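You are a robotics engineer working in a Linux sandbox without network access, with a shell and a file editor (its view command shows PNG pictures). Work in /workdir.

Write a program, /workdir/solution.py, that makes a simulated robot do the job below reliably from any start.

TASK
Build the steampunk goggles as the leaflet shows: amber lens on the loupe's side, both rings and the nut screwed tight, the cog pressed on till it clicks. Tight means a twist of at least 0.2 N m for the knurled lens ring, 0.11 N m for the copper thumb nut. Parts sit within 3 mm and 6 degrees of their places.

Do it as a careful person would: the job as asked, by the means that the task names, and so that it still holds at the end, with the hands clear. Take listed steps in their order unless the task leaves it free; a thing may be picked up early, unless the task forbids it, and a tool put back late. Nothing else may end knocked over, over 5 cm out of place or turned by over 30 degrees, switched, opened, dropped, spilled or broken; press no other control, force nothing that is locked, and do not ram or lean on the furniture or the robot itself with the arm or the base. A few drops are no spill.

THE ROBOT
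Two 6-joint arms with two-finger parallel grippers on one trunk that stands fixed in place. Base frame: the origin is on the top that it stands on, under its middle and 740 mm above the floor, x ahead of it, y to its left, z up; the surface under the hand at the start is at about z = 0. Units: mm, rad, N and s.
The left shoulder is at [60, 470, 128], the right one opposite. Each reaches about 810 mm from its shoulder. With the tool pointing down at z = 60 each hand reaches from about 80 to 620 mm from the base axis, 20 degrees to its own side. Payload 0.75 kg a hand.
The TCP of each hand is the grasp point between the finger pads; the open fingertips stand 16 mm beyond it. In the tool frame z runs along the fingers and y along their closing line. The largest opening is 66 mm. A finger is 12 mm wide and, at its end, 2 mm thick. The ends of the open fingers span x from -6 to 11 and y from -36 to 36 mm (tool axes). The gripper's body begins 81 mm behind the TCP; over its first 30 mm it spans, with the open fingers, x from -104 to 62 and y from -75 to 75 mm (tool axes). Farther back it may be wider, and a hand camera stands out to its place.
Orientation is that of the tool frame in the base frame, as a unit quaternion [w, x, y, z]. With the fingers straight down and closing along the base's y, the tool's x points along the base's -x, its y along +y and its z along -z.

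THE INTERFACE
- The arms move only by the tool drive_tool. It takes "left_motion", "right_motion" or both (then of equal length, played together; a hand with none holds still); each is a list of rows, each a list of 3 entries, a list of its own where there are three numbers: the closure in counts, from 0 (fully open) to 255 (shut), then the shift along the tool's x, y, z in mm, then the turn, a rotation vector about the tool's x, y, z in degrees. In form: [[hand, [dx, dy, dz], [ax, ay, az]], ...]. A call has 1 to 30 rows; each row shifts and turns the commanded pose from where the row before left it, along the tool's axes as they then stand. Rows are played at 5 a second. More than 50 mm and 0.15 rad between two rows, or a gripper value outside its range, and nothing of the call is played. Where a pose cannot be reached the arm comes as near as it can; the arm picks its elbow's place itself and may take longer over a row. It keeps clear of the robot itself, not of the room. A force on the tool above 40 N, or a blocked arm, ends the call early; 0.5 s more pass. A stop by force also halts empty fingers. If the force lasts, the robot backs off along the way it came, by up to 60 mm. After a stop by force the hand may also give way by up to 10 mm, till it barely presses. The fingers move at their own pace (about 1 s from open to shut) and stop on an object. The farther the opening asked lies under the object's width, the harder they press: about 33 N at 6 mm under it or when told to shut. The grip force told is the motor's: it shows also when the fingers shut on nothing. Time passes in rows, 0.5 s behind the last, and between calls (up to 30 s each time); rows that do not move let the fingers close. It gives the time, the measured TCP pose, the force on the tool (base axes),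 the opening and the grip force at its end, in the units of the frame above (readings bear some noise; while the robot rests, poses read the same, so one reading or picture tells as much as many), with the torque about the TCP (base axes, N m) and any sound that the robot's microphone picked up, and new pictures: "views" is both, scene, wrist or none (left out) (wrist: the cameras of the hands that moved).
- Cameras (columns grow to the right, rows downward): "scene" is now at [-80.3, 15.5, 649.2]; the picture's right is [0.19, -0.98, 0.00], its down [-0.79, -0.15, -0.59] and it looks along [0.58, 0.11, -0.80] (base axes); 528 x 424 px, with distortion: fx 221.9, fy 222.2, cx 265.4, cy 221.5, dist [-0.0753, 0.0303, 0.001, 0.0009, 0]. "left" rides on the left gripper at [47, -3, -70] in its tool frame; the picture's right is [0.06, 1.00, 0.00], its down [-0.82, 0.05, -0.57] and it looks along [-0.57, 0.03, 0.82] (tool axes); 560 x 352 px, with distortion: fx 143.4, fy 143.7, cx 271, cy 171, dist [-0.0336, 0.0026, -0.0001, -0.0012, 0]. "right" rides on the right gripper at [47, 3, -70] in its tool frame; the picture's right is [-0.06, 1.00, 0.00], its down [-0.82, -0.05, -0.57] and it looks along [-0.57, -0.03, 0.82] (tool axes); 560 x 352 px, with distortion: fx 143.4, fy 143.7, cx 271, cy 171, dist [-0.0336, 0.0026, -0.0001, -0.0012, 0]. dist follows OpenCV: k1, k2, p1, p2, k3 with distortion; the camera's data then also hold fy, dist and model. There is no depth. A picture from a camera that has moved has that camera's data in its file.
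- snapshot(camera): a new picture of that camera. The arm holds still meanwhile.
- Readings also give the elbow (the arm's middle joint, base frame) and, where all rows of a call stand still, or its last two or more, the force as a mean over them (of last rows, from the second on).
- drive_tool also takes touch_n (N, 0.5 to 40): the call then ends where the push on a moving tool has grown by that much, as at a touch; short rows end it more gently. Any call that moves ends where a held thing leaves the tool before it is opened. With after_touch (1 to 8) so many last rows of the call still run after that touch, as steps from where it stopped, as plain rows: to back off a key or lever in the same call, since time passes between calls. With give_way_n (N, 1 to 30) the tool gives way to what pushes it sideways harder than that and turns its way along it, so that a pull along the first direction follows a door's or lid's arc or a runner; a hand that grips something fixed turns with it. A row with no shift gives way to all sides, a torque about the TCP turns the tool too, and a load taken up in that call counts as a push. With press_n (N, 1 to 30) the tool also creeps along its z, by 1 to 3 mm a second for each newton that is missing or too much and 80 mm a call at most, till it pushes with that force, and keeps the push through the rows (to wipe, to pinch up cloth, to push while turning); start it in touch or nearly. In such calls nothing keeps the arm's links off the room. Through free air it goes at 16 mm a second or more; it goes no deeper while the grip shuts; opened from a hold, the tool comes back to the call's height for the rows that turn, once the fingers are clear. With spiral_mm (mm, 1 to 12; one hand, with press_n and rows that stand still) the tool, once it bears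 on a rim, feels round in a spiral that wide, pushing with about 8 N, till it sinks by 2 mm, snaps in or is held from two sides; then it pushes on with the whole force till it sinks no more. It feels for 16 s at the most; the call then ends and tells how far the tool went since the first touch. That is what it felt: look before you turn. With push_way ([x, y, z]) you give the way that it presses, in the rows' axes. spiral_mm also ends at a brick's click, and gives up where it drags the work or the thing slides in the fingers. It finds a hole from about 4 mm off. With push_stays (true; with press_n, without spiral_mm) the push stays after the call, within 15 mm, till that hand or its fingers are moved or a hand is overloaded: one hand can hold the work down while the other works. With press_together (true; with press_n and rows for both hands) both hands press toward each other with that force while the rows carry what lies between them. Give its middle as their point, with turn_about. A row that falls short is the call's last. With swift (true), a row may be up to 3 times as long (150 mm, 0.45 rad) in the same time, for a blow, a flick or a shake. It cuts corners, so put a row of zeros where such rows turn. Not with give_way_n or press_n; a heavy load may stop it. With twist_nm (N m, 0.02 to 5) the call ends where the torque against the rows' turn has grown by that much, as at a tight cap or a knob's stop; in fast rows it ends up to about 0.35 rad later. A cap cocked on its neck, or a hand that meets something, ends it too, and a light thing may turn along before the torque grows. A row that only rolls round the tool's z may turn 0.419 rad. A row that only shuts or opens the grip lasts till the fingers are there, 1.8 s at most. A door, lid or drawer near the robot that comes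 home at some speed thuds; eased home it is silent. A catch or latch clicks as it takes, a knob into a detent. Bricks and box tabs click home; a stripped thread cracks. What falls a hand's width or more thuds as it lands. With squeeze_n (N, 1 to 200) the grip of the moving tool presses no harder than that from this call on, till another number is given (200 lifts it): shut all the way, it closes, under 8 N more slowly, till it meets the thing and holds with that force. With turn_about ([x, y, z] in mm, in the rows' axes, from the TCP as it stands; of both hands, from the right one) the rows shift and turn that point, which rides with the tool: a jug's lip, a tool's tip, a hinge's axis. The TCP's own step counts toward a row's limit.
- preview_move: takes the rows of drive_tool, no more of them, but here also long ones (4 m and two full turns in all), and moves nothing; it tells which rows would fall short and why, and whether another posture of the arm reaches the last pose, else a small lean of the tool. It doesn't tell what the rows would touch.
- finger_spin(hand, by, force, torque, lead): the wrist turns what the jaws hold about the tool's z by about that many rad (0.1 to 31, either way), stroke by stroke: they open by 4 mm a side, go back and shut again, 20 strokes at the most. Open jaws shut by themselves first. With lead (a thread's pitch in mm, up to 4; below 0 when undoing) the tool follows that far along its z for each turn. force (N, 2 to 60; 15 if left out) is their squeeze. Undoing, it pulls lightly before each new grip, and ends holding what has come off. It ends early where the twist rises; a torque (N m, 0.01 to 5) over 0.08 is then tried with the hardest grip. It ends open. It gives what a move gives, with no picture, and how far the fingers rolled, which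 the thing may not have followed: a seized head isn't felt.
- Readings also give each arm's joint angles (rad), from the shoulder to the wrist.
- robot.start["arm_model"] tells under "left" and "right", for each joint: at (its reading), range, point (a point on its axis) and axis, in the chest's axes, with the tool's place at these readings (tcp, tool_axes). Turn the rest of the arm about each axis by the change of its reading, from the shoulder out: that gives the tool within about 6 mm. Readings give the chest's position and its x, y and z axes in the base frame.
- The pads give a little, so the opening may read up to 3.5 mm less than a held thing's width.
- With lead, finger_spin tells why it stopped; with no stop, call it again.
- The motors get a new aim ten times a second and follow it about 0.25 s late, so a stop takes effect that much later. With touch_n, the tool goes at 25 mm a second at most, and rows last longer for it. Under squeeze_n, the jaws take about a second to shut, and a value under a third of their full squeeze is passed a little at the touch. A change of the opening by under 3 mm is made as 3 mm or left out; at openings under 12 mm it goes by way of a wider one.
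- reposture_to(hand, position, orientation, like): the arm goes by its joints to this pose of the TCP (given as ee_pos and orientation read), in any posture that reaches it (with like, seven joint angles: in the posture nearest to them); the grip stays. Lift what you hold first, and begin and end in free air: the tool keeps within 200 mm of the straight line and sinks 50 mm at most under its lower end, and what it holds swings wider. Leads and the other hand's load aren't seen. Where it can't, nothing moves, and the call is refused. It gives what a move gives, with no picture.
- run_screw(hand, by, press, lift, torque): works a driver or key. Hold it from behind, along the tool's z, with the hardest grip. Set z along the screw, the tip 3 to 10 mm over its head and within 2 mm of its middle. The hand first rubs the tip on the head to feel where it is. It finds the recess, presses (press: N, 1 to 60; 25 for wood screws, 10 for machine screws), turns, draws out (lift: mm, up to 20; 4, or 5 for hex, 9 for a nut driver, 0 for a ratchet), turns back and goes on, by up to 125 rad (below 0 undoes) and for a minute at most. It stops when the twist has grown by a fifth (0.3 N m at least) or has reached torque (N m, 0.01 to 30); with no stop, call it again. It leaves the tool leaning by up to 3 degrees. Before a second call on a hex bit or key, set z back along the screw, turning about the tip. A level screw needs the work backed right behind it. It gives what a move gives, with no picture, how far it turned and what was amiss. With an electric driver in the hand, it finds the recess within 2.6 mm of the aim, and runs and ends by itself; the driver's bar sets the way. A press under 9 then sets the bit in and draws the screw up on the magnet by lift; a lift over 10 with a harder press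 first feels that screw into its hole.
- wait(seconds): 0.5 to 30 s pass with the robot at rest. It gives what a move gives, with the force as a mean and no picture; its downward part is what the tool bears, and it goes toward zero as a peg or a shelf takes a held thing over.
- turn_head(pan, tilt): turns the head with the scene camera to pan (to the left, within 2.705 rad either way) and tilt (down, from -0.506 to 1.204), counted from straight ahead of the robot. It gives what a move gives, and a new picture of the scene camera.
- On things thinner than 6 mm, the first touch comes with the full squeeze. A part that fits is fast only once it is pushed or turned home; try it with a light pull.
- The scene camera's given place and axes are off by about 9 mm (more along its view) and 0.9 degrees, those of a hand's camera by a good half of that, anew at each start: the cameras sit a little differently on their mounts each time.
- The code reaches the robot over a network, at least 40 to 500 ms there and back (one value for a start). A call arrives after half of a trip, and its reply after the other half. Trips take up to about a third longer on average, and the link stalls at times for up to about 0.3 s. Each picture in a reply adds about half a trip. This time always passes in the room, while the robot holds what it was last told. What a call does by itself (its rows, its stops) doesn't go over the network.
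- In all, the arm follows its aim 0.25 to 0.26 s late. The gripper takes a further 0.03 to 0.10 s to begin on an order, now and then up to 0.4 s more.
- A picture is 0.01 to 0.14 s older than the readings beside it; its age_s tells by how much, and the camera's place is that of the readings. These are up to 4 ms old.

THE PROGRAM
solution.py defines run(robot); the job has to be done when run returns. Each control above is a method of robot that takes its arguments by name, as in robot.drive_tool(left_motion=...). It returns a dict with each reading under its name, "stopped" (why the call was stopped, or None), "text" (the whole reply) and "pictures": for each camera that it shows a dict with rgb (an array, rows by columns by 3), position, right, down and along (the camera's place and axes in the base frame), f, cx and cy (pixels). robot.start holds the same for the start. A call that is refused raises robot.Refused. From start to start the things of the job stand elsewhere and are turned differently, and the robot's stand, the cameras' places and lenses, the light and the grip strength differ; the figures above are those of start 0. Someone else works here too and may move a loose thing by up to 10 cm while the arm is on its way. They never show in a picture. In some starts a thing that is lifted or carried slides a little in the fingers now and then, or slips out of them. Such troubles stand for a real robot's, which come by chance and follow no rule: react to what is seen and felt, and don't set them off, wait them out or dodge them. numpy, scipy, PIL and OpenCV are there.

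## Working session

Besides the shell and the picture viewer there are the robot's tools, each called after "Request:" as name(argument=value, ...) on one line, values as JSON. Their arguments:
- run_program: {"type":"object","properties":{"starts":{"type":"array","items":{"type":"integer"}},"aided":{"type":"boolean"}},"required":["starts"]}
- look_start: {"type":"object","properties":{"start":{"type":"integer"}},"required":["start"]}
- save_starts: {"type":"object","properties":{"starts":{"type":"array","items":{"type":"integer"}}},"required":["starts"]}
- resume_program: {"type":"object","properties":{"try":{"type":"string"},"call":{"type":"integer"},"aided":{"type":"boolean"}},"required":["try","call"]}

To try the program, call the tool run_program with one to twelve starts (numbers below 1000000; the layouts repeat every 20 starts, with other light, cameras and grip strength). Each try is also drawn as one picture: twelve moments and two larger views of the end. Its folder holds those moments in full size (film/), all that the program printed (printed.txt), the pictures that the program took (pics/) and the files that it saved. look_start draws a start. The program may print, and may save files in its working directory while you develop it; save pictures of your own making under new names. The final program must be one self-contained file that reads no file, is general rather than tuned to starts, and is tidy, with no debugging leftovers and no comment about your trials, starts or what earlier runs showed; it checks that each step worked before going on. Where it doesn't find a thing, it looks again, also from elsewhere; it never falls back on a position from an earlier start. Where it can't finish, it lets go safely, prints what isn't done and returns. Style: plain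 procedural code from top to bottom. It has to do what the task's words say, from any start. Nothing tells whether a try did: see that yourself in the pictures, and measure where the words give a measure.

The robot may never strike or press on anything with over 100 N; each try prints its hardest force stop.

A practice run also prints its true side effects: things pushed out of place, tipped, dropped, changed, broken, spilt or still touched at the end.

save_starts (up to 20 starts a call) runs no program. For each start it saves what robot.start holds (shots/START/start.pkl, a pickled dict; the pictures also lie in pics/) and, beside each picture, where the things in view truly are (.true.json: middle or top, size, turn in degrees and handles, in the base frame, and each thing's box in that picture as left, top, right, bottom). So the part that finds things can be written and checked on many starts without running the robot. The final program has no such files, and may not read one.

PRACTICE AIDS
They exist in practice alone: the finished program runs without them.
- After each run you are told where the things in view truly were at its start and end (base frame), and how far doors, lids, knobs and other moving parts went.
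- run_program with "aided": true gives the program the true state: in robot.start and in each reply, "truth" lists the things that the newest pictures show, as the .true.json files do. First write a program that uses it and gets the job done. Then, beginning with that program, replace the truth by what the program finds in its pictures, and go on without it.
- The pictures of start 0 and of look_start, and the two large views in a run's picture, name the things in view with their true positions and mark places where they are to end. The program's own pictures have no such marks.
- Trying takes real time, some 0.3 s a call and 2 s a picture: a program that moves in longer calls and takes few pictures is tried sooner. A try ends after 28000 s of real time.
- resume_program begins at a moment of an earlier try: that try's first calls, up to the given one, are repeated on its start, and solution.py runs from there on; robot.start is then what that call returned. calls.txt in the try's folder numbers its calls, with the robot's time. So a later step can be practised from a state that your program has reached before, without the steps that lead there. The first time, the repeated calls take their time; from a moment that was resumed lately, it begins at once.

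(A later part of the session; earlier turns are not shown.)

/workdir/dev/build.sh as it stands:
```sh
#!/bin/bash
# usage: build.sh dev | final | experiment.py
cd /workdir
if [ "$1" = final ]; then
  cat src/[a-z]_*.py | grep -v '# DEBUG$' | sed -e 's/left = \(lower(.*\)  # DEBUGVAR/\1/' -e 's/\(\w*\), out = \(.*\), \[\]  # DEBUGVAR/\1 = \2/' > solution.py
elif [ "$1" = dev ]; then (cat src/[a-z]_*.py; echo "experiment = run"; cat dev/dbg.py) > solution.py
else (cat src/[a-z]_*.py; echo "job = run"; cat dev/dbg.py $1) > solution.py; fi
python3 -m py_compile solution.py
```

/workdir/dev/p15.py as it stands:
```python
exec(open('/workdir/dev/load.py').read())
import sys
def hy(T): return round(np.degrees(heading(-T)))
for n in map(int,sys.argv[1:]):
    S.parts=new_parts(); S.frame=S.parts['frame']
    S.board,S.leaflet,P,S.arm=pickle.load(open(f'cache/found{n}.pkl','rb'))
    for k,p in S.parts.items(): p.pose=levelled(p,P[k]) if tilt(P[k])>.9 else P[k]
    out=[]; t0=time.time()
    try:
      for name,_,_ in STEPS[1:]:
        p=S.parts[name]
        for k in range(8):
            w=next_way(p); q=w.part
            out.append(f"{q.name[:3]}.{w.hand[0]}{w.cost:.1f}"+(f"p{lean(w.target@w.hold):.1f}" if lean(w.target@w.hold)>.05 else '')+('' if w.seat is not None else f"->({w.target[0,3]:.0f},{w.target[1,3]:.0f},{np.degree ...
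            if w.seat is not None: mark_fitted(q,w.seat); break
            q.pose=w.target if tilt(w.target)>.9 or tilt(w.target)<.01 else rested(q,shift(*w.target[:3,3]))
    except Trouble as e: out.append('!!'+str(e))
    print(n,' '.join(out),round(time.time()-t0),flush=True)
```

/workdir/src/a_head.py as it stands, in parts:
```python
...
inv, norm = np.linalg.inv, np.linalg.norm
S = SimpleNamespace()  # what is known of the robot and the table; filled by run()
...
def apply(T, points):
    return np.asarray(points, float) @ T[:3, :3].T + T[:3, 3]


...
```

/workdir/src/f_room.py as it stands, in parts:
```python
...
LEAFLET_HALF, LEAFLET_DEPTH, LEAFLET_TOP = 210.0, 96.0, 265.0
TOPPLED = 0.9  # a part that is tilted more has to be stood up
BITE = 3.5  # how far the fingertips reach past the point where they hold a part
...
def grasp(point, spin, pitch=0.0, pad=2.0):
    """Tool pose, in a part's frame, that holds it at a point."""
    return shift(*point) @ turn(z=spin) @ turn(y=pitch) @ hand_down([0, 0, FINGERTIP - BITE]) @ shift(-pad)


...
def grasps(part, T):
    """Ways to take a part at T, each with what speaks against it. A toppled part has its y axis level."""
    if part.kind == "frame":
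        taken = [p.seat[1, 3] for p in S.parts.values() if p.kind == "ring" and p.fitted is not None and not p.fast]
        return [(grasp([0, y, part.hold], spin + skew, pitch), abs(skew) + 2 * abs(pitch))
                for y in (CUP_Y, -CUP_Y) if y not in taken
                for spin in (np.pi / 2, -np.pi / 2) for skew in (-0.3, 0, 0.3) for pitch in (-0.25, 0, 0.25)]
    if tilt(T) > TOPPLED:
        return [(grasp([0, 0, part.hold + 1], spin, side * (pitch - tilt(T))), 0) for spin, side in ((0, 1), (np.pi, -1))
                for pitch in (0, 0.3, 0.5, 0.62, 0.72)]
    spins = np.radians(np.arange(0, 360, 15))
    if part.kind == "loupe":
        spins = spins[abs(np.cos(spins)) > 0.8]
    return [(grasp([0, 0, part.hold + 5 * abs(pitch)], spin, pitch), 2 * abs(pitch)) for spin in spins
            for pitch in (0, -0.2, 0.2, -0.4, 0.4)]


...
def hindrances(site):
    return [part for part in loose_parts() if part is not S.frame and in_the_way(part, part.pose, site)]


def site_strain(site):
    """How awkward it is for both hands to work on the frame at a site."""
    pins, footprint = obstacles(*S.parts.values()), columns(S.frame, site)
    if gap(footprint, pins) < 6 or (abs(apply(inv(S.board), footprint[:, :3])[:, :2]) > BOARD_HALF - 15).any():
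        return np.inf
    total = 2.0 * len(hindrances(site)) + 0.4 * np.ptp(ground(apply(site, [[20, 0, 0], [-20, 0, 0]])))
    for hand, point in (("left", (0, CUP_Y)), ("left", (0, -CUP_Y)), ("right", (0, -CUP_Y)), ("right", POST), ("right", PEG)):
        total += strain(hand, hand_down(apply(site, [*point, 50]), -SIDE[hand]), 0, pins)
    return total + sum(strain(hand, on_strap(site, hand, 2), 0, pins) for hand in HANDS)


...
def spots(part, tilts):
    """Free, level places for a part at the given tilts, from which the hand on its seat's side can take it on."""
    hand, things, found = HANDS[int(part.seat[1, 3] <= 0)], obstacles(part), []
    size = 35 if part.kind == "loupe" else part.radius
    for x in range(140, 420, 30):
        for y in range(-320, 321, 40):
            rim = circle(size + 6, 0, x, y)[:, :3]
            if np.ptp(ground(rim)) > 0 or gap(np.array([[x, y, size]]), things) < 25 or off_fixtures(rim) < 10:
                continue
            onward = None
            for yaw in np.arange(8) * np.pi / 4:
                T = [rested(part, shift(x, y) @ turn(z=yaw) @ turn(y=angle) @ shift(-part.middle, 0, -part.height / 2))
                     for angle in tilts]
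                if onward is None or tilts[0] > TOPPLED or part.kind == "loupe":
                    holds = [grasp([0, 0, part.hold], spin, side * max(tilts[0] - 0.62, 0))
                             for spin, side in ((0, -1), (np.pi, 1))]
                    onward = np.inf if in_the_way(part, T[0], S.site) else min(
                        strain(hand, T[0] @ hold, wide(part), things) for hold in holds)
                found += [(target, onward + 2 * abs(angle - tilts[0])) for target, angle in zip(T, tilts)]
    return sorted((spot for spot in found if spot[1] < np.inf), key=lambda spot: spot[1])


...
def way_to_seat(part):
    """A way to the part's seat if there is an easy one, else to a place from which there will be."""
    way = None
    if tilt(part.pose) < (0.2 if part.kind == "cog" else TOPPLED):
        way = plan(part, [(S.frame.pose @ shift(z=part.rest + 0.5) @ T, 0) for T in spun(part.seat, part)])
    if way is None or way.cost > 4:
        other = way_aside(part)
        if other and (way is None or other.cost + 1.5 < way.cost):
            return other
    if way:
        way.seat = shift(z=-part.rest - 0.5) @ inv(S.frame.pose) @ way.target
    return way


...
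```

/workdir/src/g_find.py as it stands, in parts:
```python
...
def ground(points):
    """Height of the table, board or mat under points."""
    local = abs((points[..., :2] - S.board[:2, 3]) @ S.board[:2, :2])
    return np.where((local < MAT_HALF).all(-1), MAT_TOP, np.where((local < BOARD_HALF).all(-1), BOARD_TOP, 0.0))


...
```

```bash
cd /workdir; python3 - <<'EOF'
import re
p='src/f_room.py'; s=open(p).read()
s=s.replace("""    return [(grasp([0, 0, part.hold + 5 * abs(pitch)], spin, pitch), 2 * abs(pitch)) for spin in spins
            for pitch in (0, -0.2, 0.2, -0.4, 0.4)]""","""    return [(grasp([0, 0, part.hold + 5 * abs(pitch)], spin, pitch), 2 * abs(pitch) + 6 * pitch ** 2) for spin in spins
            for pitch in (0, -0.2, 0.2, -0.4, 0.4, -0.6, 0.6)]""")
s=s.replace("""    total = 2.0 * len(hindrances(site)) + 0.4 * np.ptp(ground(apply(site, [[20, 0, 0], [-20, 0, 0]])))
""","""    total = 2.0 * len(hindrances(site)) + 0.4 * np.ptp(ground(apply(site, [[20, 0, 0], [-20, 0, 0]])))
    total += (norm(site[:2, 3] - BEST_SITE) / 55) ** 2
""")
s=s.replace("""TOPPLED = 0.9""","""BEST_SITE = (230.0, 22.0)  # where both arms reach the frame most easily
TOPPLED = 0.9""")
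s=s.replace("""                found += [(target, onward + 2 * abs(angle - tilts[0])) for target, angle in zip(T, tilts)]""",
"""                remote = norm(np.subtract((x, y), S.site[:2, 3])) / 200 + 0.5 * (ground(rim)[0] == 0)
                found += [(target, onward + remote + 2 * abs(angle - tilts[0])) for target, angle in zip(T, tilts)]""")
s=s.replace("other.cost + 1.5 < way.cost","other.cost + 0.5 < way.cost")
open(p,'w').write(s)
EOF
(python3 dev/p15.py 100 101 102 103 104 105 106 107 108 109 > v/pa.txt &  python3 dev/p15.py 110 111 112 113 114 115 116 117 118 119 > v/pb.txt; wait); cat v/pa.txt v/pb.txt
```

```text
100 fra.l4.3->(228,44,0,t0.0) amb.l3.9p0.4 gre.r1.8 fir.l0.1 sec.l1.2p0.2 spa.r3.2->(281,9,-45,t1.6) spa.r4.8p0.6->(290,37,90,t0.2) spa.r0.3 lou.r2.7p0.2 nut.r0.0 cog.r0.6 4
101 fra.r4.8->(267,-4,0,t0.0) amb.l1.1 gre.l1.1 fir.l1.7p0.2 sec.l0.5 spa.r1.8p0.2 lou.r0.7 nut.r4.3p0.6->(350,-2,90,t0.2) nut.r0.1 cog.r0.9 3
102 amb.l1.0 gre.r1.2 fir.l0.2 sec.l0.1 spa.r0.1 lou.r0.8 nut.r0.1 cog.r1.0 1
103 fra.l5.5->(293,28,0,t0.0) amb.l1.0 gre.l1.9 fir.l0.3 sec.l0.5 spa.r0.1 lou.r1.9p0.2 nut.r0.1 cog.r1.1 2
104 fra.r5.1->(280,-4,0,t0.0) amb.l1.1 gre.l1.2 fir.l0.3 sec.l0.1 spa.r0.1 lou.r3.4p0.4 nut.r0.1 cog.r0.5 2
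105 amb.l1.0 gre.l0.9 fir.l0.2 sec.l3.2p0.4 spa.r1.7p0.2 lou.r0.6 nut.r0.0 cog.l1.7p0.2 1
106 fra.r4.9->(280,28,0,t0.0) amb.l1.0 gre.l0.9 fir.l0.9 sec.l0.7 spa.r0.1 lou.r0.9 nut.r0.0 cog.r1.2 2
107 fra.r5.0->(241,28,0,t0.0) amb.l4.0p0.4 gre.l0.9 fir.l0.8 sec.l0.4 spa.l0.3 lou.r0.6 nut.r0.1 cog.r0.8 2
108 fra.l4.6->(241,28,0,t0.0) amb.l1.7 gre.r1.4 fir.l1.4p0.2 sec.l0.1 spa.r0.1 !!no hand can take the loupe where it lies 2
109 gre.l0.9->(200,160,0,t0.0) fra.r5.1->(228,12,0,t0.0) amb.l2.7p0.2 gre.l0.9 fir.l0.2 sec.l3.6p0.4 spa.r0.1 lou.r0.6 nut.r0.0 cog.r1.9p0.2 1
110 fra.l4.2->(241,12,0,t0.0) amb.l1.0 gre.r1.6 fir.l0.9 sec.l1.3p0.2 spa.r0.2 lou.r0.5 nut.r0.1 cog.r0.9 2
111 fra.r4.7->(241,12,0,t0.0) amb.l1.0 gre.l0.9 fir.l0.2 sec.l0.6 spa.r0.1 lou.r0.3 nut.r1.0 cog.r0.5 2
112 fra.l4.8->(215,44,0,t0.0) amb.l2.5p0.2 gre.l1.2 fir.l1.6p0.2 sec.l0.6 spa.r0.1 lou.r1.2 nut.r0.0 cog.r2.2p0.2 1
113 gre.l1.1->(230,200,0,t0.0) fra.r5.1->(228,12,0,t0.0) amb.l1.0 gre.l0.9 fir.l0.6 sec.l5.8p0.6 spa.r0.1 lou.r1.1 nut.r0.2 cog.r3.6p0.4 2
114 fra.r5.5->(293,12,0,t0.0) amb.l1.2 gre.r1.9 fir.l0.4 sec.l1.7p0.2 spa.l2.0p0.2 lou.r0.6 nut.r0.1 cog.r0.6 2
115 fra.l4.5->(228,28,0,t0.0) amb.l1.0 gre.l0.9 fir.l1.8p0.2 sec.l0.5 spa.r0.1 lou.r4.0p0.4 nut.r0.0 cog.r0.7 1
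116 fra.r4.6->(228,28,0,t0.0) amb.l1.0 gre.l2.0 fir.l0.2 sec.l0.1 spa.r0.3 lou.r0.6 nut.r6.7p0.8->(172,-200,180,t0.2) nut.r0.0 cog.r4.2p0.4->(290,-80,45,t0.0) cog.r0.8 2
117 fra.r5.5->(215,-4,0,t0.0) amb.l1.0 gre.l1.0 fir.l0.7 sec.l0.1 spa.r0.1 lou.r0.6 nut.r0.0 cog.r0.5 2
118 fra.r4.6->(241,28,0,t0.0) amb.l1.0 gre.l1.8 fir.l0.7 sec.l0.1 spa.r0.1 lou.r0.8 nut.r0.2 cog.r0.7 2
119 fra.l4.7->(254,12,0,t0.0) amb.l1.1 gre.l1.8 fir.l0.6 sec.l3.7p0.4 spa.r0.1 lou.r6.2p0.6 nut.r1.5 cog.r0.5 2
```

```bash
cd /workdir; dev/build.sh dev
```

```text
(no output)
```

Request:
run_program(starts=[200,201,202,203,205,207,209,213,216,219])

```text
start 200: the program ran to its end; ended at 1116 s after 688 calls; force stops 0; side effects: none; picture: runs/024_start200/film.png
truly, at the start (base frame, mm): goggle frame middle [297.0, 70.0, 38.0], turned -27.0 degrees; green goggle lens middle [289.0, -105.0, 15.0], turned -85.0 degrees; amber goggle lens middle [156.0, 218.0, 12.0], turned 171.0 degrees; black loupe spacer middle [397.0, -66.0, 7.0], turned -89.0 degrees; swing loupe middle [140.0, -99.0, 4.0], turned 28.0 degrees; knurled lens ring middle [226.0, 231.0, 16.0], turned 85.0 degrees; knurled lens ring middle [200.0, 338.0, 13.0], turned 43.0 degrees; copper thumb nut middle [299.0, -230.0, 16.0], turned 90.0 degrees; silver brow cog middle [236.0, -129.0, 16.0], turned -41.0 degrees; goggles project board middle [271.0, 14.0, 11.0], turned -87.0 degrees; goggles leaflet middle [556.0, 67.0, 133.0], turned -87.0 degrees
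truly, at the end (base frame, mm): goggle frame middle [244.0, 33.0, 38.0], turned -97.0 degrees; green goggle lens middle [250.0, 72.0, 41.0], turned -126.0 degrees; amber goggle lens middle [239.0, -7.0, 41.0], turned -176.0 degrees; black loupe spacer middle [307.0, -38.0, 23.0], turned -111.0 degrees; swing loupe middle [137.0, -100.0, 4.0], turned 28.0 degrees; knurled lens ring middle [239.0, -7.0, 41.0], turned -101.0 degrees; knurled lens ring middle [249.0, 72.0, 41.0], turned -171.0 degrees; copper thumb nut middle [296.0, -242.0, 16.0], turned 90.0 degrees; silver brow cog middle [233.0, -141.0, 16.0], turned -40.0 degrees; goggles project board middle [268.0, 2.0, 11.0], turned -87.0 degrees; goggles leaflet middle [556.0, 67.0, 133.0], turned -87.0 degrees; art brush middle [575.0, 699.0, 126.0], turned -162.0 degrees; art brush middle [582.0, 690.0, 125.0], turned -176.0 degrees; tall glass middle [597.0, 703.0, 75.0], turned 90.0 degrees
0.15 -0.08  0.35 -0.39 -0.41 -0.  ] 0.72
988s PLAN spacer right 3.2 [310.81 -30.81  16.9 ] 0.01
1003s spacer seen [ 1.28  0.57 -0.4   0.26 -0.39 -0.  ] 0.47
1010s  gripped [-0.44  0.06  0.48] F[ 7.1  8.1 -0.4] M[-0.01  0.1   0.05] w12.2 g33.2 []
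1012s  held spacer [-16.45   1.1    5.83] [ -0.6    0.05   2.55   0.01 -25.74  -3.28] [0.48 0.83]
1018s  held spacer [-16.31   1.05   5.83] [ 0.14  0.01  0.   -0.01 -0.02  0.19] [0.62 0.61]
1025s  set down 5.4 F[-1.4 -3.1 12.9] M[-0.36  0.19  0.11] w12.2 g32.8 []
1032s PLAN spacer right 4.2 [317.99 -42.01  11.51] 0.63
1049s spacer seen [ 5.57  1.99  1.49  2.11 -1.35 -0.  ] 0.69
1058s  gripped [-0.38  0.1  -0.03] F[7.3 7.5 0.2] M[-0.04 -0.06  0.1 ] w12.2 g32.5 []
1059s  held spacer [18.31  0.65 27.37] [-0.61  0.02  4.26 -0.02  8.09  2.44] [0.48 0.62]
1068s  held spacer [16.34  0.66 27.38] [-1.92 -0.06 -0.04 -0.   -0.16  0.24] [0.82 0.88]
1082s  set down 10.8 F[-2.4 -6.   6.5] M[0.03 0.51 0.18] w12.2 g33.4 []
1090s PLAN spacer right 0.7 seat 0.0
Looking again: row 9 steps farther than a row can; nothing moved.
1092s TROUBLE row 9 steps farther than a row can; nothing moved
Looking again: the right hand was held up: out of reach.
1101s TROUBLE the right hand was held up: out of reach
Looking again: the right hand was held up: out of reach.
1103s TROUBLE the right hand was held up: out of reach
Looking again: the right hand was held up: out of reach.
1105s TROUBLE the right hand was held up: out of reach
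Looking again: the right hand was held up: out of reach.
1107s TROUBLE the right hand was held up: out of reach
Looking again: the right hand was held up: out of reach.
1109s TROUBLE the right hand was held up: out of reach
Looking again: the right hand was held up: out of reach.
1111s TROUBLE the right hand was held up: out of reach
Looking again: the right hand was held up: out of reach.
1113s TROUBLE the right hand was held up: out of reach
Traceback (most recent call last):
  File "solution.py", line 1704, in run
    experiment(robot)
    ~~~~~~~~~~^^^^^^^
  File "solution.py", line 1660, in run
    clear_hands()
    ~~~~~~~~~~~^^
  File "solution.py", line 1626, in clear_hands
    park(hand)
    ~~~~^^^^^^
  File "solution.py", line 626, in park
    move(hand, hand_down([270, 450 * SIDE[hand], 220]))
    ~~~~^^^^^^^^^^^^^^^^^^^^^^^^^^^^^^^^^^^^^^^^^^^^^^^
  File "solution.py", line 233, in move
    raise Trouble(f"the {hand} hand was held up: {early}")
<run_path>.Trouble: the right hand was held up: out of reach

start 201: the program ran to its end; ended at 1812 s after 1240 calls; force stops 0; side effects: none; picture: runs/024_start201/film.png
truly, at the start (base frame, mm): goggle frame middle [343.0, -124.0, 37.0], turned -170.0 degrees; green goggle lens middle [401.0, 174.0, 5.0], turned 49.0 degrees; amber goggle lens middle [244.0, 152.0, 14.0], turned -105.0 degrees; black loupe spacer middle [330.0, 67.0, 23.0], turned -156.0 degrees; swing loupe middle [234.0, -276.0, 13.0], turned -168.0 degrees; knurled lens ring middle [373.0, 276.0, 13.0], turned 66.0 degrees; knurled lens ring middle [154.0, 265.0, 13.0], turned 165.0 degrees; copper thumb nut middle [266.0, -350.0, 11.0], turned -7.0 degrees; silver brow cog middle [202.0, -34.0, 16.0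], turned 117.0 degrees; goggles project board middle [270.0, -25.0, 11.0], turned -90.0 degrees; goggles leaflet middle [580.0, -25.0, 133.0], turned -90.0 degrees
truly, at the end (base frame, mm): goggle frame middle [259.0, -14.0, 38.0], turned -90.0 degrees; green goggle lens middle [259.0, 26.0, 41.0], turned 28.0 degrees; amber goggle lens middle [259.0, -53.0, 41.0], turned -129.0 degrees; black loupe spacer middle [280.0, -97.0, 37.0], turned -120.0 degrees; swing loupe middle [267.0, -72.0, 54.0], turned 118.0 degrees; knurled lens ring middle [259.0, -54.0, 41.0], turned -158.0 degrees; knurled lens ring middle [259.0, 26.0, 41.0], turned -78.0 degrees; copper thumb nut middle [280.0, -96.0, 65.0], turned -40.0 degrees; silver brow cog middle [274.0, -14.0, 47.0], turned -123.0 degrees; art brush middle [575.0, 649.0, 126.0], turned -162.0 degrees; art brush middle [582.0, 640.0, 125.0], turned -176.0 degrees; tall glass middle [597.0, 653.0, 75.0], turned 90.0 degrees
2  11.12] 0.1 0.04
1622s     frame [259.76  -5.99   9.04] 0.09 0.05
1622s     frame [269.92 -49.16   9.9 ] 0.09 0.05
1622s     frame [252.91 -34.44  10.37] 0.1 0.02
1622s     cog [ 588.05 -133.81   -1.19] 0.23 0.07
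1622s     cog [ 577.38 -261.62    9.25] 0.09 0.14
1622s     cog [193.13 -37.96  10.31] 0.53 0.13
1622s FOUND {'fra': (253, -20, 10, 0), 'cog': (193, -38, 9, 0)}
1622s PLAN cog right 0.9 seat 0.0
1643s cog seen [ 0.58 -0.36  0.05 -0.16 -0.03 -0.01] 0.33
1647s  gripped [0.58 0.71 1.09] F[0.2 0.9 5.9] M[-0.1  -0.02 -0.1 ] w21.1 g27.3 []
Looking again: the fingers missed the cog.
1647s TROUBLE the fingers missed the cog
1724s     frame [254.93 -19.83  10.67] 0.27 0.1
1724s     frame [259.02 -19.48  10.8 ] 0.19 0.1
1724s     frame [256.46 -75.31   9.97] 0.11 0.05
1724s     frame [256.98 -74.4    9.08] 0.1 0.05
1724s     frame [258.12 -35.67   8.05] 0.11 0.08
1724s     frame [254.86 -30.92  10.58] 0.13 0.1
1724s     frame [252.62 -19.79  10.66] 0.3 0.11
1724s     frame [252.61 -19.82  10.6 ] 0.49 0.11
1724s     frame [259.62 -42.8    9.72] 0.1 0.07
1724s     frame [254.71 -42.83  10.54] 0.1 0.07
1724s     cog [ 588.41 -133.6    -0.37] 0.2 0.11
1724s     cog [ 589.86 -105.03   -0.13] 0.14 0.01
1724s     cog [ 580.16 -210.98   11.24] 0.16 0.1
1724s     cog [193.51 -37.91  10.34] 0.47 0.14
1724s FOUND {'fra': (253, -20, 10, 0), 'cog': (194, -38, 9, 0)}
1724s PLAN cog right 0.9 seat 0.0
1743s cog seen [ 0.12 -0.25 -0.02 -0.23  0.07 -0.01] 0.37
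1760s  gripped [ 0.58 -0.06 -1.23] F[0.6 0.4 0. ] M[0.1  0.03 0.05] w12.7 g27.3 []
1761s  held cog [ 5.47 -0.09 25.26] [ 3.95 -0.08  4.14  0.02 -0.93  0.23] [0.31 0.39]
1766s  held cog [ 4.45  0.   25.27] [-0.95  0.07 -0.01 -0.04 -0.32  0.14] [0.28 0.32]
1766s  frame 0.6 [ 0.21 -0.28  0.5  -0.01  0.03  0.08] 0.53
1769s  held cog [-0.7  -0.11 21.91] [-5.31 -0.01 -3.55  0.   -3.86 -0.23] [0.31 0.54]
1769s  frame 0.6 [-0.59  0.13  0.67  0.1  -0.09  0.13] 0.41
1769s  frame 2 [-0.65  0.15  0.66  0.12 -0.04  0.16] 0.41
1769s  frame 5 [-0.66  0.13  0.71  0.12 -0.03  0.17] 0.41
1783s  hover [0.53 0.25 0.56]
1789s  lowered -1.2 [-0.03 -0.15  1.18] F[-2.1 -5.7 -0.5] M[0.1  0.05 0.1 ] w12.7 g27.3 []
1796s  press 7:3.9/-2.8 10:10.5/-3.6 13:14.4/-4.0 16:20.2/-4.9heard: snap
1800s  frame 0.6 [-0.1  -0.85  0.4   0.23 -0.11 -0.31] 0.38
1800s  frame 2 [-0.09 -0.9   0.35  0.2  -0.15 -0.46] 0.38
1800s  frame 5 [-0.09 -0.91  0.36  0.19 -0.15 -0.46] 0.38
1800s  seated cog [ 0.23 -0.32  0.16  0.01 -1.2   0.  ] 0.4
The goggles are built.

start 202: the program ran to its end; ended at 1763 s after 1293 calls; force stops 0; side effects: none; picture: runs/024_start202/film.png
truly, at the start (base frame, mm): goggle frame middle [220.0, 25.0, 38.0], turned -90.0 degrees; green goggle lens middle [371.0, -33.0, 5.0], turned -80.0 degrees; amber goggle lens middle [154.0, 209.0, 14.0], turned -122.0 degrees; black loupe spacer middle [283.0, -33.0, 22.0], turned -137.0 degrees; swing loupe middle [181.0, -205.0, 13.0], turned -88.0 degrees; knurled lens ring middle [308.0, 256.0, 16.0], turned 18.0 degrees; knurled lens ring middle [170.0, 290.0, 16.0], turned -90.0 degrees; copper thumb nut middle [338.0, -209.0, 7.0], turned 178.0 degrees; silver brow cog middle [128.0, -192.0, 16.0],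 turned 21.0 degrees; goggles leaflet middle [524.0, 38.0, 133.0], turned -88.0 degrees; goggles project board middle [220.0, 25.0, 11.0], turned -90.0 degrees
truly, at the end (base frame, mm): goggle frame middle [222.0, 9.0, 38.0], turned -83.0 degrees; green goggle lens middle [371.0, -33.0, 5.0], turned -80.0 degrees; amber goggle lens middle [172.0, 180.0, 14.0], turned -141.0 degrees; black loupe spacer middle [284.0, -34.0, 22.0], turned -137.0 degrees; swing loupe middle [182.0, -206.0, 13.0], turned -88.0 degrees; knurled lens ring middle [309.0, 255.0, 16.0], turned 18.0 degrees; knurled lens ring middle [171.0, 289.0, 16.0], turned -90.0 degrees; copper thumb nut middle [338.0, -209.0, 7.0], turned 178.0 degrees; silver brow cog middle [129.0, -193.0, 16.0], turned 21.0 degrees; ball of twine middle [545.0, -655.0, 35.0], turned 90.0 degrees; tall glass middle [547.0, 703.0, 75.0], turned 90.0 degrees
13   9.5 ] 0.09 0.04
1706s     frame [259.82 260.27   9.  ] 0.11 -0.01
1706s     frame [204.93 271.97   8.51] 0.1 0.02
1706s     frame [209.92 278.16   7.24] 0.08 0.05
1706s     frame [196.34  87.98   8.51] 0.21 0.08
1706s     frame [197.96  88.68   8.78] 0.21 0.08
1706s     amber lens [164.67 181.45   9.8 ] 0.61 0.31
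1706s     amber lens [300.91 244.69   9.72] 0.31 0.02
1706s     amber lens [190.36 148.89  10.09] 0.2 -0.04
1706s     amber lens [ 326.32 -210.21    6.91] 0.21 0.0
1706s     green lens [363.93 -33.48  -0.55] 0.63 0.32
1706s     green lens [353.48 -34.42   7.81] 0.29 0.23
1706s     green lens [377.53 -38.9   -0.33] 0.11 0.11
1706s     green lens [ 322.01 -211.07   10.76] 0.21 -0.0
1706s     first ring [164.17 290.51   9.62] 0.7 0.31
1706s     first ring [302.2  255.68   9.82] 0.64 0.26
1706s     first ring [327.88 221.22   6.45] 0.11 0.04
1706s     second ring [302.2  255.69   9.82] 0.64 0.26
1706s     second ring [325.74 220.44   9.97] 0.11 0.04
1706s     second ring [282.47 278.42   9.26] 0.08 0.02
1706s     second ring [ 317.67 -202.55   10.99] 0.15 -0.0
1706s     nut [ 328.79 -208.12    0.54] 0.6 0.29
1706s     nut [ 367.77 -472.78   -0.42] 0.06 0.0
1706s     nut [ 366.34 -515.57    9.6 ] 0.01 0.0
1706s     nut [274.55 -41.42  20.78] 0.32 0.0
1706s     loupe [ 170.83 -176.52    9.42] 0.54 0.28
1706s     loupe [ 133.14 -249.75    9.39] 0.3 0.22
1706s     loupe [ 210.79 -251.5     8.79] 0.29 0.22
1706s     spacer [276.18 -33.91   9.05] 0.65 0.29
1706s     spacer [ 86.21 375.25   8.01] 0.2 0.13
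1706s     spacer [  98.59 -382.22    6.27] 0.17 0.13
1706s     spacer [233.88  18.19  16.38] 0.23 0.18
1706s     cog [ 120.   -192.79    9.15] 0.36 0.22
1706s     cog [158.3  124.3   20.12] 0.34 0.07
1706s     cog [157.96  86.64  19.36] 0.32 0.07
1706s     cog [   5.54 -369.17    0.  ] 0.0 0.0
1706s FOUND {'fra': (213, 10, 10, 0), 'amb': (165, 182, 9, 0), 'gre': (364, -33, 0, 0), 'fir': (164, 291, 9, 0), 'sec': (302, 256, 9, 0), 'spa': (276, -34, 9, 0), 'lou': (171, -177, 9, 0), 'nut': (329, -208, 0, 0), 'cog': (120, -192, 9, 0)}
1706s PLAN amber lens left 1.0 seat 0.0
1731s amber lens seen [ 0.11  0.16 -0.1   0.62  0.2   0.  ] 0.75
Looking again: the fingers do not get round the amber lens.
1752s TROUBLE the fingers do not get round the amber lens
Not done: fit the amber lens, fit the green lens, fit the first ring, fit the second ring, screw the second ring, screw the first ring, fit the spacer, fit the loupe, fit the nut, screw the nut, fit the cog

start 203: the program ran to its end; ended at 1369 s after 889 calls; force stops 0; side effects: none; picture: runs/024_start203/film.png
truly, at the start (base frame, mm): goggle frame middle [357.0, 77.0, 37.0], turned -102.0 degrees; green goggle lens middle [381.0, 264.0, 10.0], turned 62.0 degrees; amber goggle lens middle [196.0, 267.0, 14.0], turned 102.0 degrees; black loupe spacer middle [277.0, -152.0, 22.0], turned -118.0 degrees; swing loupe middle [185.0, -33.0, 13.0], turned 0.0 degrees; knurled lens ring middle [354.0, 398.0, 13.0], turned 32.0 degrees; knurled lens ring middle [226.0, 38.0, 17.0], turned 39.0 degrees; copper thumb nut middle [281.0, -234.0, 16.0], turned -177.0 degrees; silver brow cog middle [244.0, -230.0, 16.0], turned -3.0 degrees; goggles project board middle [269.0, 75.0, 11.0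], turned -91.0 degrees; goggles leaflet middle [557.0, 40.0, 133.0], turned -88.0 degrees
truly, at the end (base frame, mm): goggle frame middle [278.0, 30.0, 38.0], turned -101.0 degrees; green goggle lens middle [285.0, 69.0, 41.0], turned 50.0 degrees; amber goggle lens middle [270.0, -10.0, 41.0], turned 77.0 degrees; black loupe spacer middle [283.0, -54.0, 37.0], turned -100.0 degrees; swing loupe middle [277.0, -28.0, 54.0], turned 103.0 degrees; knurled lens ring middle [285.0, 69.0, 41.0], turned 118.0 degrees; knurled lens ring middle [270.0, -9.0, 41.0], turned -106.0 degrees; copper thumb nut middle [283.0, -55.0, 65.0], turned 137.0 degrees; silver brow cog middle [292.0, 27.0, 47.0], turned 95.0 degrees; ball of twine middle [595.0, -605.0, 35.0], turned 90.0 degrees; goggles project board middle [269.0, 78.0, 11.0], turned -91.0 degrees
5s  loupe -3.3 [ 0.19  0.73 -0.51 -0.05  0.02 -4.19] 0.53
1155s   swing 0.0 -3.7 F[ 8.3 16.2 -1.7] M[-0.07  0.1  -0.03] w28.3 g32.7 []
1156s   swing 1.7 -3.5 F[ 7.5 13.4 -3.2] M[ 0.2  -0.15  0.06] w28.2 g33.2 []
1158s   swing 3.4 -2.4 F[ 9.6 14.2 -3.4] M[0.1  0.   0.05] w28.3 g33.1 []
1159s   swing 5.1 -1.0 F[ 7.6 13.3 -3.5] M[ 0.19 -0.12  0.09] w28.3 g33.1 []
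1160s   swing 5.8 -0.5 F[ 7.8 12.5 -4. ] M[ 0.22 -0.11  0.02] w28.3 g32.6 []
Looking again: the loupe does not stay over the amber lens.
1166s TROUBLE the loupe does not stay over the amber lens
1253s     frame [282.01  32.16  10.61] 0.28 0.14
1253s     frame [282.1   32.15  10.56] 0.53 0.14
1253s     frame [291.67 110.92   9.98] 0.17 0.05
1253s     frame [291.69 110.85   9.93] 0.18 0.05
1253s     frame [286.95  47.69   9.56] 0.1 0.1
1253s     frame [283.94  48.13  10.49] 0.12 0.1
1253s     frame [288.3    7.18   9.5 ] 0.09 0.07
1253s     frame [290.3   20.08   8.65] 0.12 0.09
1253s     cog [ 249.92 -224.05    9.5 ] 0.51 0.21
1253s     cog [ 589.34 -114.33   -0.69] 0.29 0.03
1253s     cog [ 575.67 -124.11   10.38] 0.21 -0.0
1253s FOUND {'fra': (282, 32, 10, 0), 'cog': (250, -224, 10, 20)}
1253s PLAN cog right 1.5 [350. -40.   9.] 0.0
1269s cog seen [-0.46  0.2   1.42 -4.3   2.24  0.03] 0.44
1278s  gripped [-0.07 -0.38 -0.45] F[-2.7 -2.5  4.4] M[ 0.01 -0.11  0.05] w13.0 g32.9 []
1279s  held cog [-0.58 -0.07 20.22] [ -0.23  -0.07   0.32   0.   -16.27   0.18] [0.35 0.44]
1286s  held cog [-1.02 -0.04 20.77] [-1.39  0.02  0.3  -0.01  6.93 -0.28] [0.23 0.41]
1293s  set down 0.2 F[-2.1 -1.7  7. ] M[-0.12  0.01  0.14] w13.0 g33.5 []
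1298s PLAN cog right 0.7 seat 0.0
1306s cog seen [-2.43  0.19  1.41 -0.06 -0.34  0.  ] 0.52
1313s  gripped [0.53 0.62 0.31] F[0.1 0.9 0.2] M[0.16 0.   0.11] w12.7 g33.1 []
1314s  held cog [ 1.97 -0.08 19.25] [-0.7  -0.07 -0.3  -0.02  6.88  0.21] [0.36 0.46]
1320s  held cog [ 1.94 -0.07 19.25] [-0.    0.02 -0.    0.01 -0.2  -0.02] [0.48 0.48]
1320s  frame 0.6 [ 0.16 -0.73  0.63  0.1   0.05  0.  ] 0.75
1326s  held cog [ 1.99 -0.08 19.25] [ 0.04  0.    0.    0.01 -0.16 -0.02] [0.52 0.54]
1326s  frame 0.6 [-0.16 -0.05  0.83 -0.1  -0.1  -0.16] 0.65
1334s  hover [ 0.22  0.53 -0.34]
1345s  lowered -1.4 [-0.29  0.02  1.37] F[2.3 2.6 4.5] M[-0.1   0.13  0.11] w12.6 g33.5 []
1352s  press 7:7.6/-0.5 10:10.5/-1.0 13:12.6/-2.1 16:15.6/-2.3heard: snap
1359s  frame 0.6 [ 0.08  0.18  0.75 -0.1  -0.09  0.05] 0.57
1359s  seated cog [ 0.08  0.03 -0.19  0.43  1.05 -0.01] 0.39
The goggles are built.

start 205: the program ran to its end; ended at 1202 s after 849 calls; force stops 0; side effects: none; picture: runs/024_start205/film.png
truly, at the start (base frame, mm): goggle frame middle [220.0, 25.0, 38.0], turned -90.0 degrees; green goggle lens middle [294.0, 89.0, 14.0], turned 162.0 degrees; amber goggle lens middle [205.0, 252.0, 14.0], turned -141.0 degrees; black loupe spacer middle [375.0, -5.0, 13.0], turned 142.0 degrees; swing loupe middle [183.0, -276.0, 13.0], turned 150.0 degrees; knurled lens ring middle [312.0, 283.0, 16.0], turned 40.0 degrees; knurled lens ring middle [104.0, 302.0, 13.0], turned 156.0 degrees; copper thumb nut middle [275.0, -265.0, 16.0], turned 145.0 degrees; silver brow cog middle [144.0, 77.0, 16.0], turned 120.0 degrees; goggles project board middle [220.0, 25.0, 11.0], turned -90.0 degrees; goggles leaflet middle [514.0, 97.0, 133.0], turned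 -92.0 degrees
truly, at the end (base frame, mm): goggle frame middle [222.0, 31.0, 38.0], turned -93.0 degrees; green goggle lens middle [224.0, 71.0, 41.0], turned 180.0 degrees; amber goggle lens middle [219.0, -9.0, 41.0], turned -169.0 degrees; black loupe spacer middle [239.0, -52.0, 37.0], turned -161.0 degrees; swing loupe middle [228.0, -26.0, 54.0], turned 112.0 degrees; knurled lens ring middle [219.0, -9.0, 41.0], turned 154.0 degrees; knurled lens ring middle [224.0, 71.0, 41.0], turned -45.0 degrees; copper thumb nut middle [239.0, -52.0, 65.0], turned 103.0 degrees; silver brow cog middle [237.0, 31.0, 47.0], turned 52.0 degrees; ball of twine middle [545.0, -655.0, 35.0], turned 90.0 degrees; tall glass middle [546.0, 704.0, 75.0], turned 90.0 degrees; goggles leaflet middle [514.0, 97.0, 133.0], turned -92.0 degrees
9.4:0.38 39.5:0.45 [-5.83  3.    0.12]
1035s  frame 0.6 [-1.58 -0.17  0.69 -0.09 -0.1  -1.03] 0.53
1035s  loupe -1.9 [ 0.27 -0.25 -0.58  0.02  0.3  -1.57] 0.49
1041s  frame 0.6 [ 0.26 -0.16  0.57 -0.02  0.07 -0.05] 0.53
1041s  seated nut [-0.02 -0.35  0.99 -0.96  0.08 -0.  ] 0.53
1041s PLAN cog left 1.7 seat 0.2
1056s cog seen [ 1.82  1.96  0.33 -0.41 -0.15  0.04] 0.59
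1061s  gripped [ 0.97 -1.42  1.4 ] F[0.4 0.9 1.9] M[-0.01 -0.08  0.07] w20.2 g30.0 []
Looking again: the fingers missed the cog.
1061s TROUBLE the fingers missed the cog
1132s     frame [232.13  43.23  10.37] 0.61 0.07
1132s     frame [237.7   43.52  10.31] 0.23 0.05
1132s     frame [229.14   1.08   9.66] 0.12 0.03
1132s     frame [237.98  14.62  11.47] 0.13 0.05
1132s     frame [257.35  67.92   9.3 ] 0.08 0.01
1132s     frame [248.6   82.05   8.78] 0.12 0.04
1132s     frame [232.07  43.26  10.46] 0.43 0.07
1132s     frame [232.11  43.23  10.37] 0.61 0.07
1132s     frame [240.59  51.56  10.61] 0.12 0.07
1132s     frame [237.91  58.97  10.47] 0.12 0.06
1132s     cog [156.    91.5   10.38] 0.61 0.2
1132s     cog [227.8  -84.4    8.29] 0.28 0.02
1132s     cog [203.09 106.62  21.73] 0.15 0.09
1132s     cog [162.19 426.39  -0.09] 0.25 -0.01
1132s FOUND {'fra': (232, 43, 10, 0), 'cog': (156, 92, 9, 0)}
1132s PLAN cog left 1.7 seat 0.2
1150s cog seen [ 0.2  -0.2   0.33 -0.25 -0.04 -0.04] 0.56
1157s  gripped [-0.22  0.22 -0.74] F[-1.1  1.3  0.4] M[0.13 0.01 0.03] w12.7 g30.2 []
1158s  held cog [-0.41  0.03 21.38] [-0.62  0.03  0.    0.01 -0.41  0.01] [0.38 0.4 ]
1164s  held cog [ 1.87  0.08 19.73] [ 0.76  0.07 -1.78 -0.02  5.29 -0.22] [0.52 0.74]
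1164s  frame 0.6 [ 0.74  0.54 -0.38  0.03  0.03  0.2 ] 0.47
1164s  frame 2 [ 0.79  0.58 -0.34  0.05 -0.03  0.21] 0.47
1164s  frame 5 [ 0.8   0.57 -0.34  0.06 -0.03  0.22] 0.47
1169s  held cog [ 1.78  0.17 19.72] [-0.06  0.09 -0.01 -0.02 -0.17  0.01] [0.49 0.5 ]
1169s  frame 0.6 [-0.23 -0.08  0.35  0.06 -0.03 -0.39] 0.47
1169s  frame 2 [-0.27 -0.09  0.35  0.06  0.01 -0.43] 0.47
1169s  frame 5 [-0.27 -0.09  0.35  0.06  0.01 -0.44] 0.47
1174s  hover [0.13 0.58 0.22]
1182s  lowered -1.1 [ 0.7  -0.24  1.08] F[-3.   8.7  4.9] M[-0.03 -0.06  0.1 ] w12.7 g29.9 []
1186s  press 7:8.0/-0.3 10:15.0/-1.4heard: snap
1190s  frame 0.6 [-0.19  0.04  0.43  0.11 -0.01 -0.29] 0.48
1190s  frame 2 [-0.35 -0.32  0.08  0.01 -0.01 -0.15] 0.48
1190s  frame 5 [-0.27  0.24  0.64  0.16  0.02 -0.27] 0.49
1190s  seated cog [-0.62 -0.27  0.47 -0.26  2.41  0.  ] 0.6
The goggles are built.

start 207: the program ran to its end; ended at 1485 s after 901 calls; force stops 0; side effects: none; picture: runs/024_start207/film.png
truly, at the start (base frame, mm): goggle frame middle [358.0, -35.0, 37.0], turned 97.0 degrees; green goggle lens middle [290.0, 196.0, 14.0], turned -18.0 degrees; amber goggle lens middle [150.0, 144.0, 9.0], turned 136.0 degrees; black loupe spacer middle [384.0, 118.0, 13.0], turned -1.0 degrees; swing loupe middle [188.0, -258.0, 13.0], turned 139.0 degrees; knurled lens ring middle [276.0, 288.0, 16.0], turned -107.0 degrees; knurled lens ring middle [160.0, 277.0, 13.0], turned 124.0 degrees; copper thumb nut middle [390.0, -257.0, 7.0], turned -114.0 degrees; silver brow cog middle [200.0, -47.0, 16.0], turned -52.0 degrees; goggles project board middle [270.0, -25.0, 11.0], turned -90.0 degrees; goggles leaflet middle [568.0, 10.0, 133.0], turned -90.0 degrees
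truly, at the end (base frame, mm): goggle frame middle [246.0, 24.0, 38.0], turned -91.0 degrees; green goggle lens middle [247.0, 64.0, 41.0], turned -18.0 degrees; amber goggle lens middle [246.0, -16.0, 41.0], turned 164.0 degrees; black loupe spacer middle [267.0, -58.0, 37.0], turned -22.0 degrees; swing loupe middle [256.0, -33.0, 54.0], turned 114.0 degrees; knurled lens ring middle [246.0, -16.0, 41.0], turned -27.0 degrees; knurled lens ring middle [247.0, 64.0, 41.0], turned -57.0 degrees; copper thumb nut middle [267.0, -58.0, 65.0], turned -119.0 degrees; silver brow cog middle [261.0, 24.0, 47.0], turned 58.0 degrees; art brush middle [575.0, 649.0, 126.0], turned -162.0 degrees; art brush middle [582.0, 640.0, 125.0], turned -176.0 degrees; tall glass middle [596.0, 654.0, 75.0], turned 90.0 degrees
: the loupe does not stay over the amber lens.
1253s TROUBLE the loupe does not stay over the amber lens
1347s     frame [222.25  31.5   10.72] 0.31 0.11
1347s     frame [222.21  31.51  10.7 ] 0.53 0.11
1347s     frame [230.76  46.14  10.3 ] 0.12 0.04
1347s     frame [230.5   42.39   8.62] 0.13 0.05
1347s     frame [190.9  -40.86  11.09] 0.19 0.06
1347s     frame [195.   -42.96  11.03] 0.16 0.05
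1347s     frame [222.26  31.5   10.73] 0.31 0.11
1347s     frame [222.21  31.51  10.7 ] 0.53 0.11
1347s     frame [232.5    6.85  11.19] 0.11 0.03
1347s     frame [226.66   7.94   8.29] 0.12 0.05
1347s     cog [288.42 -82.61   9.91] 0.56 0.13
1347s     cog [218.27 110.34  19.62] 0.2 0.02
1347s     cog [246.68 505.63  -0.22] 0.06 0.06
1347s     cog [147.91 427.78  13.35] 0.27 -0.01
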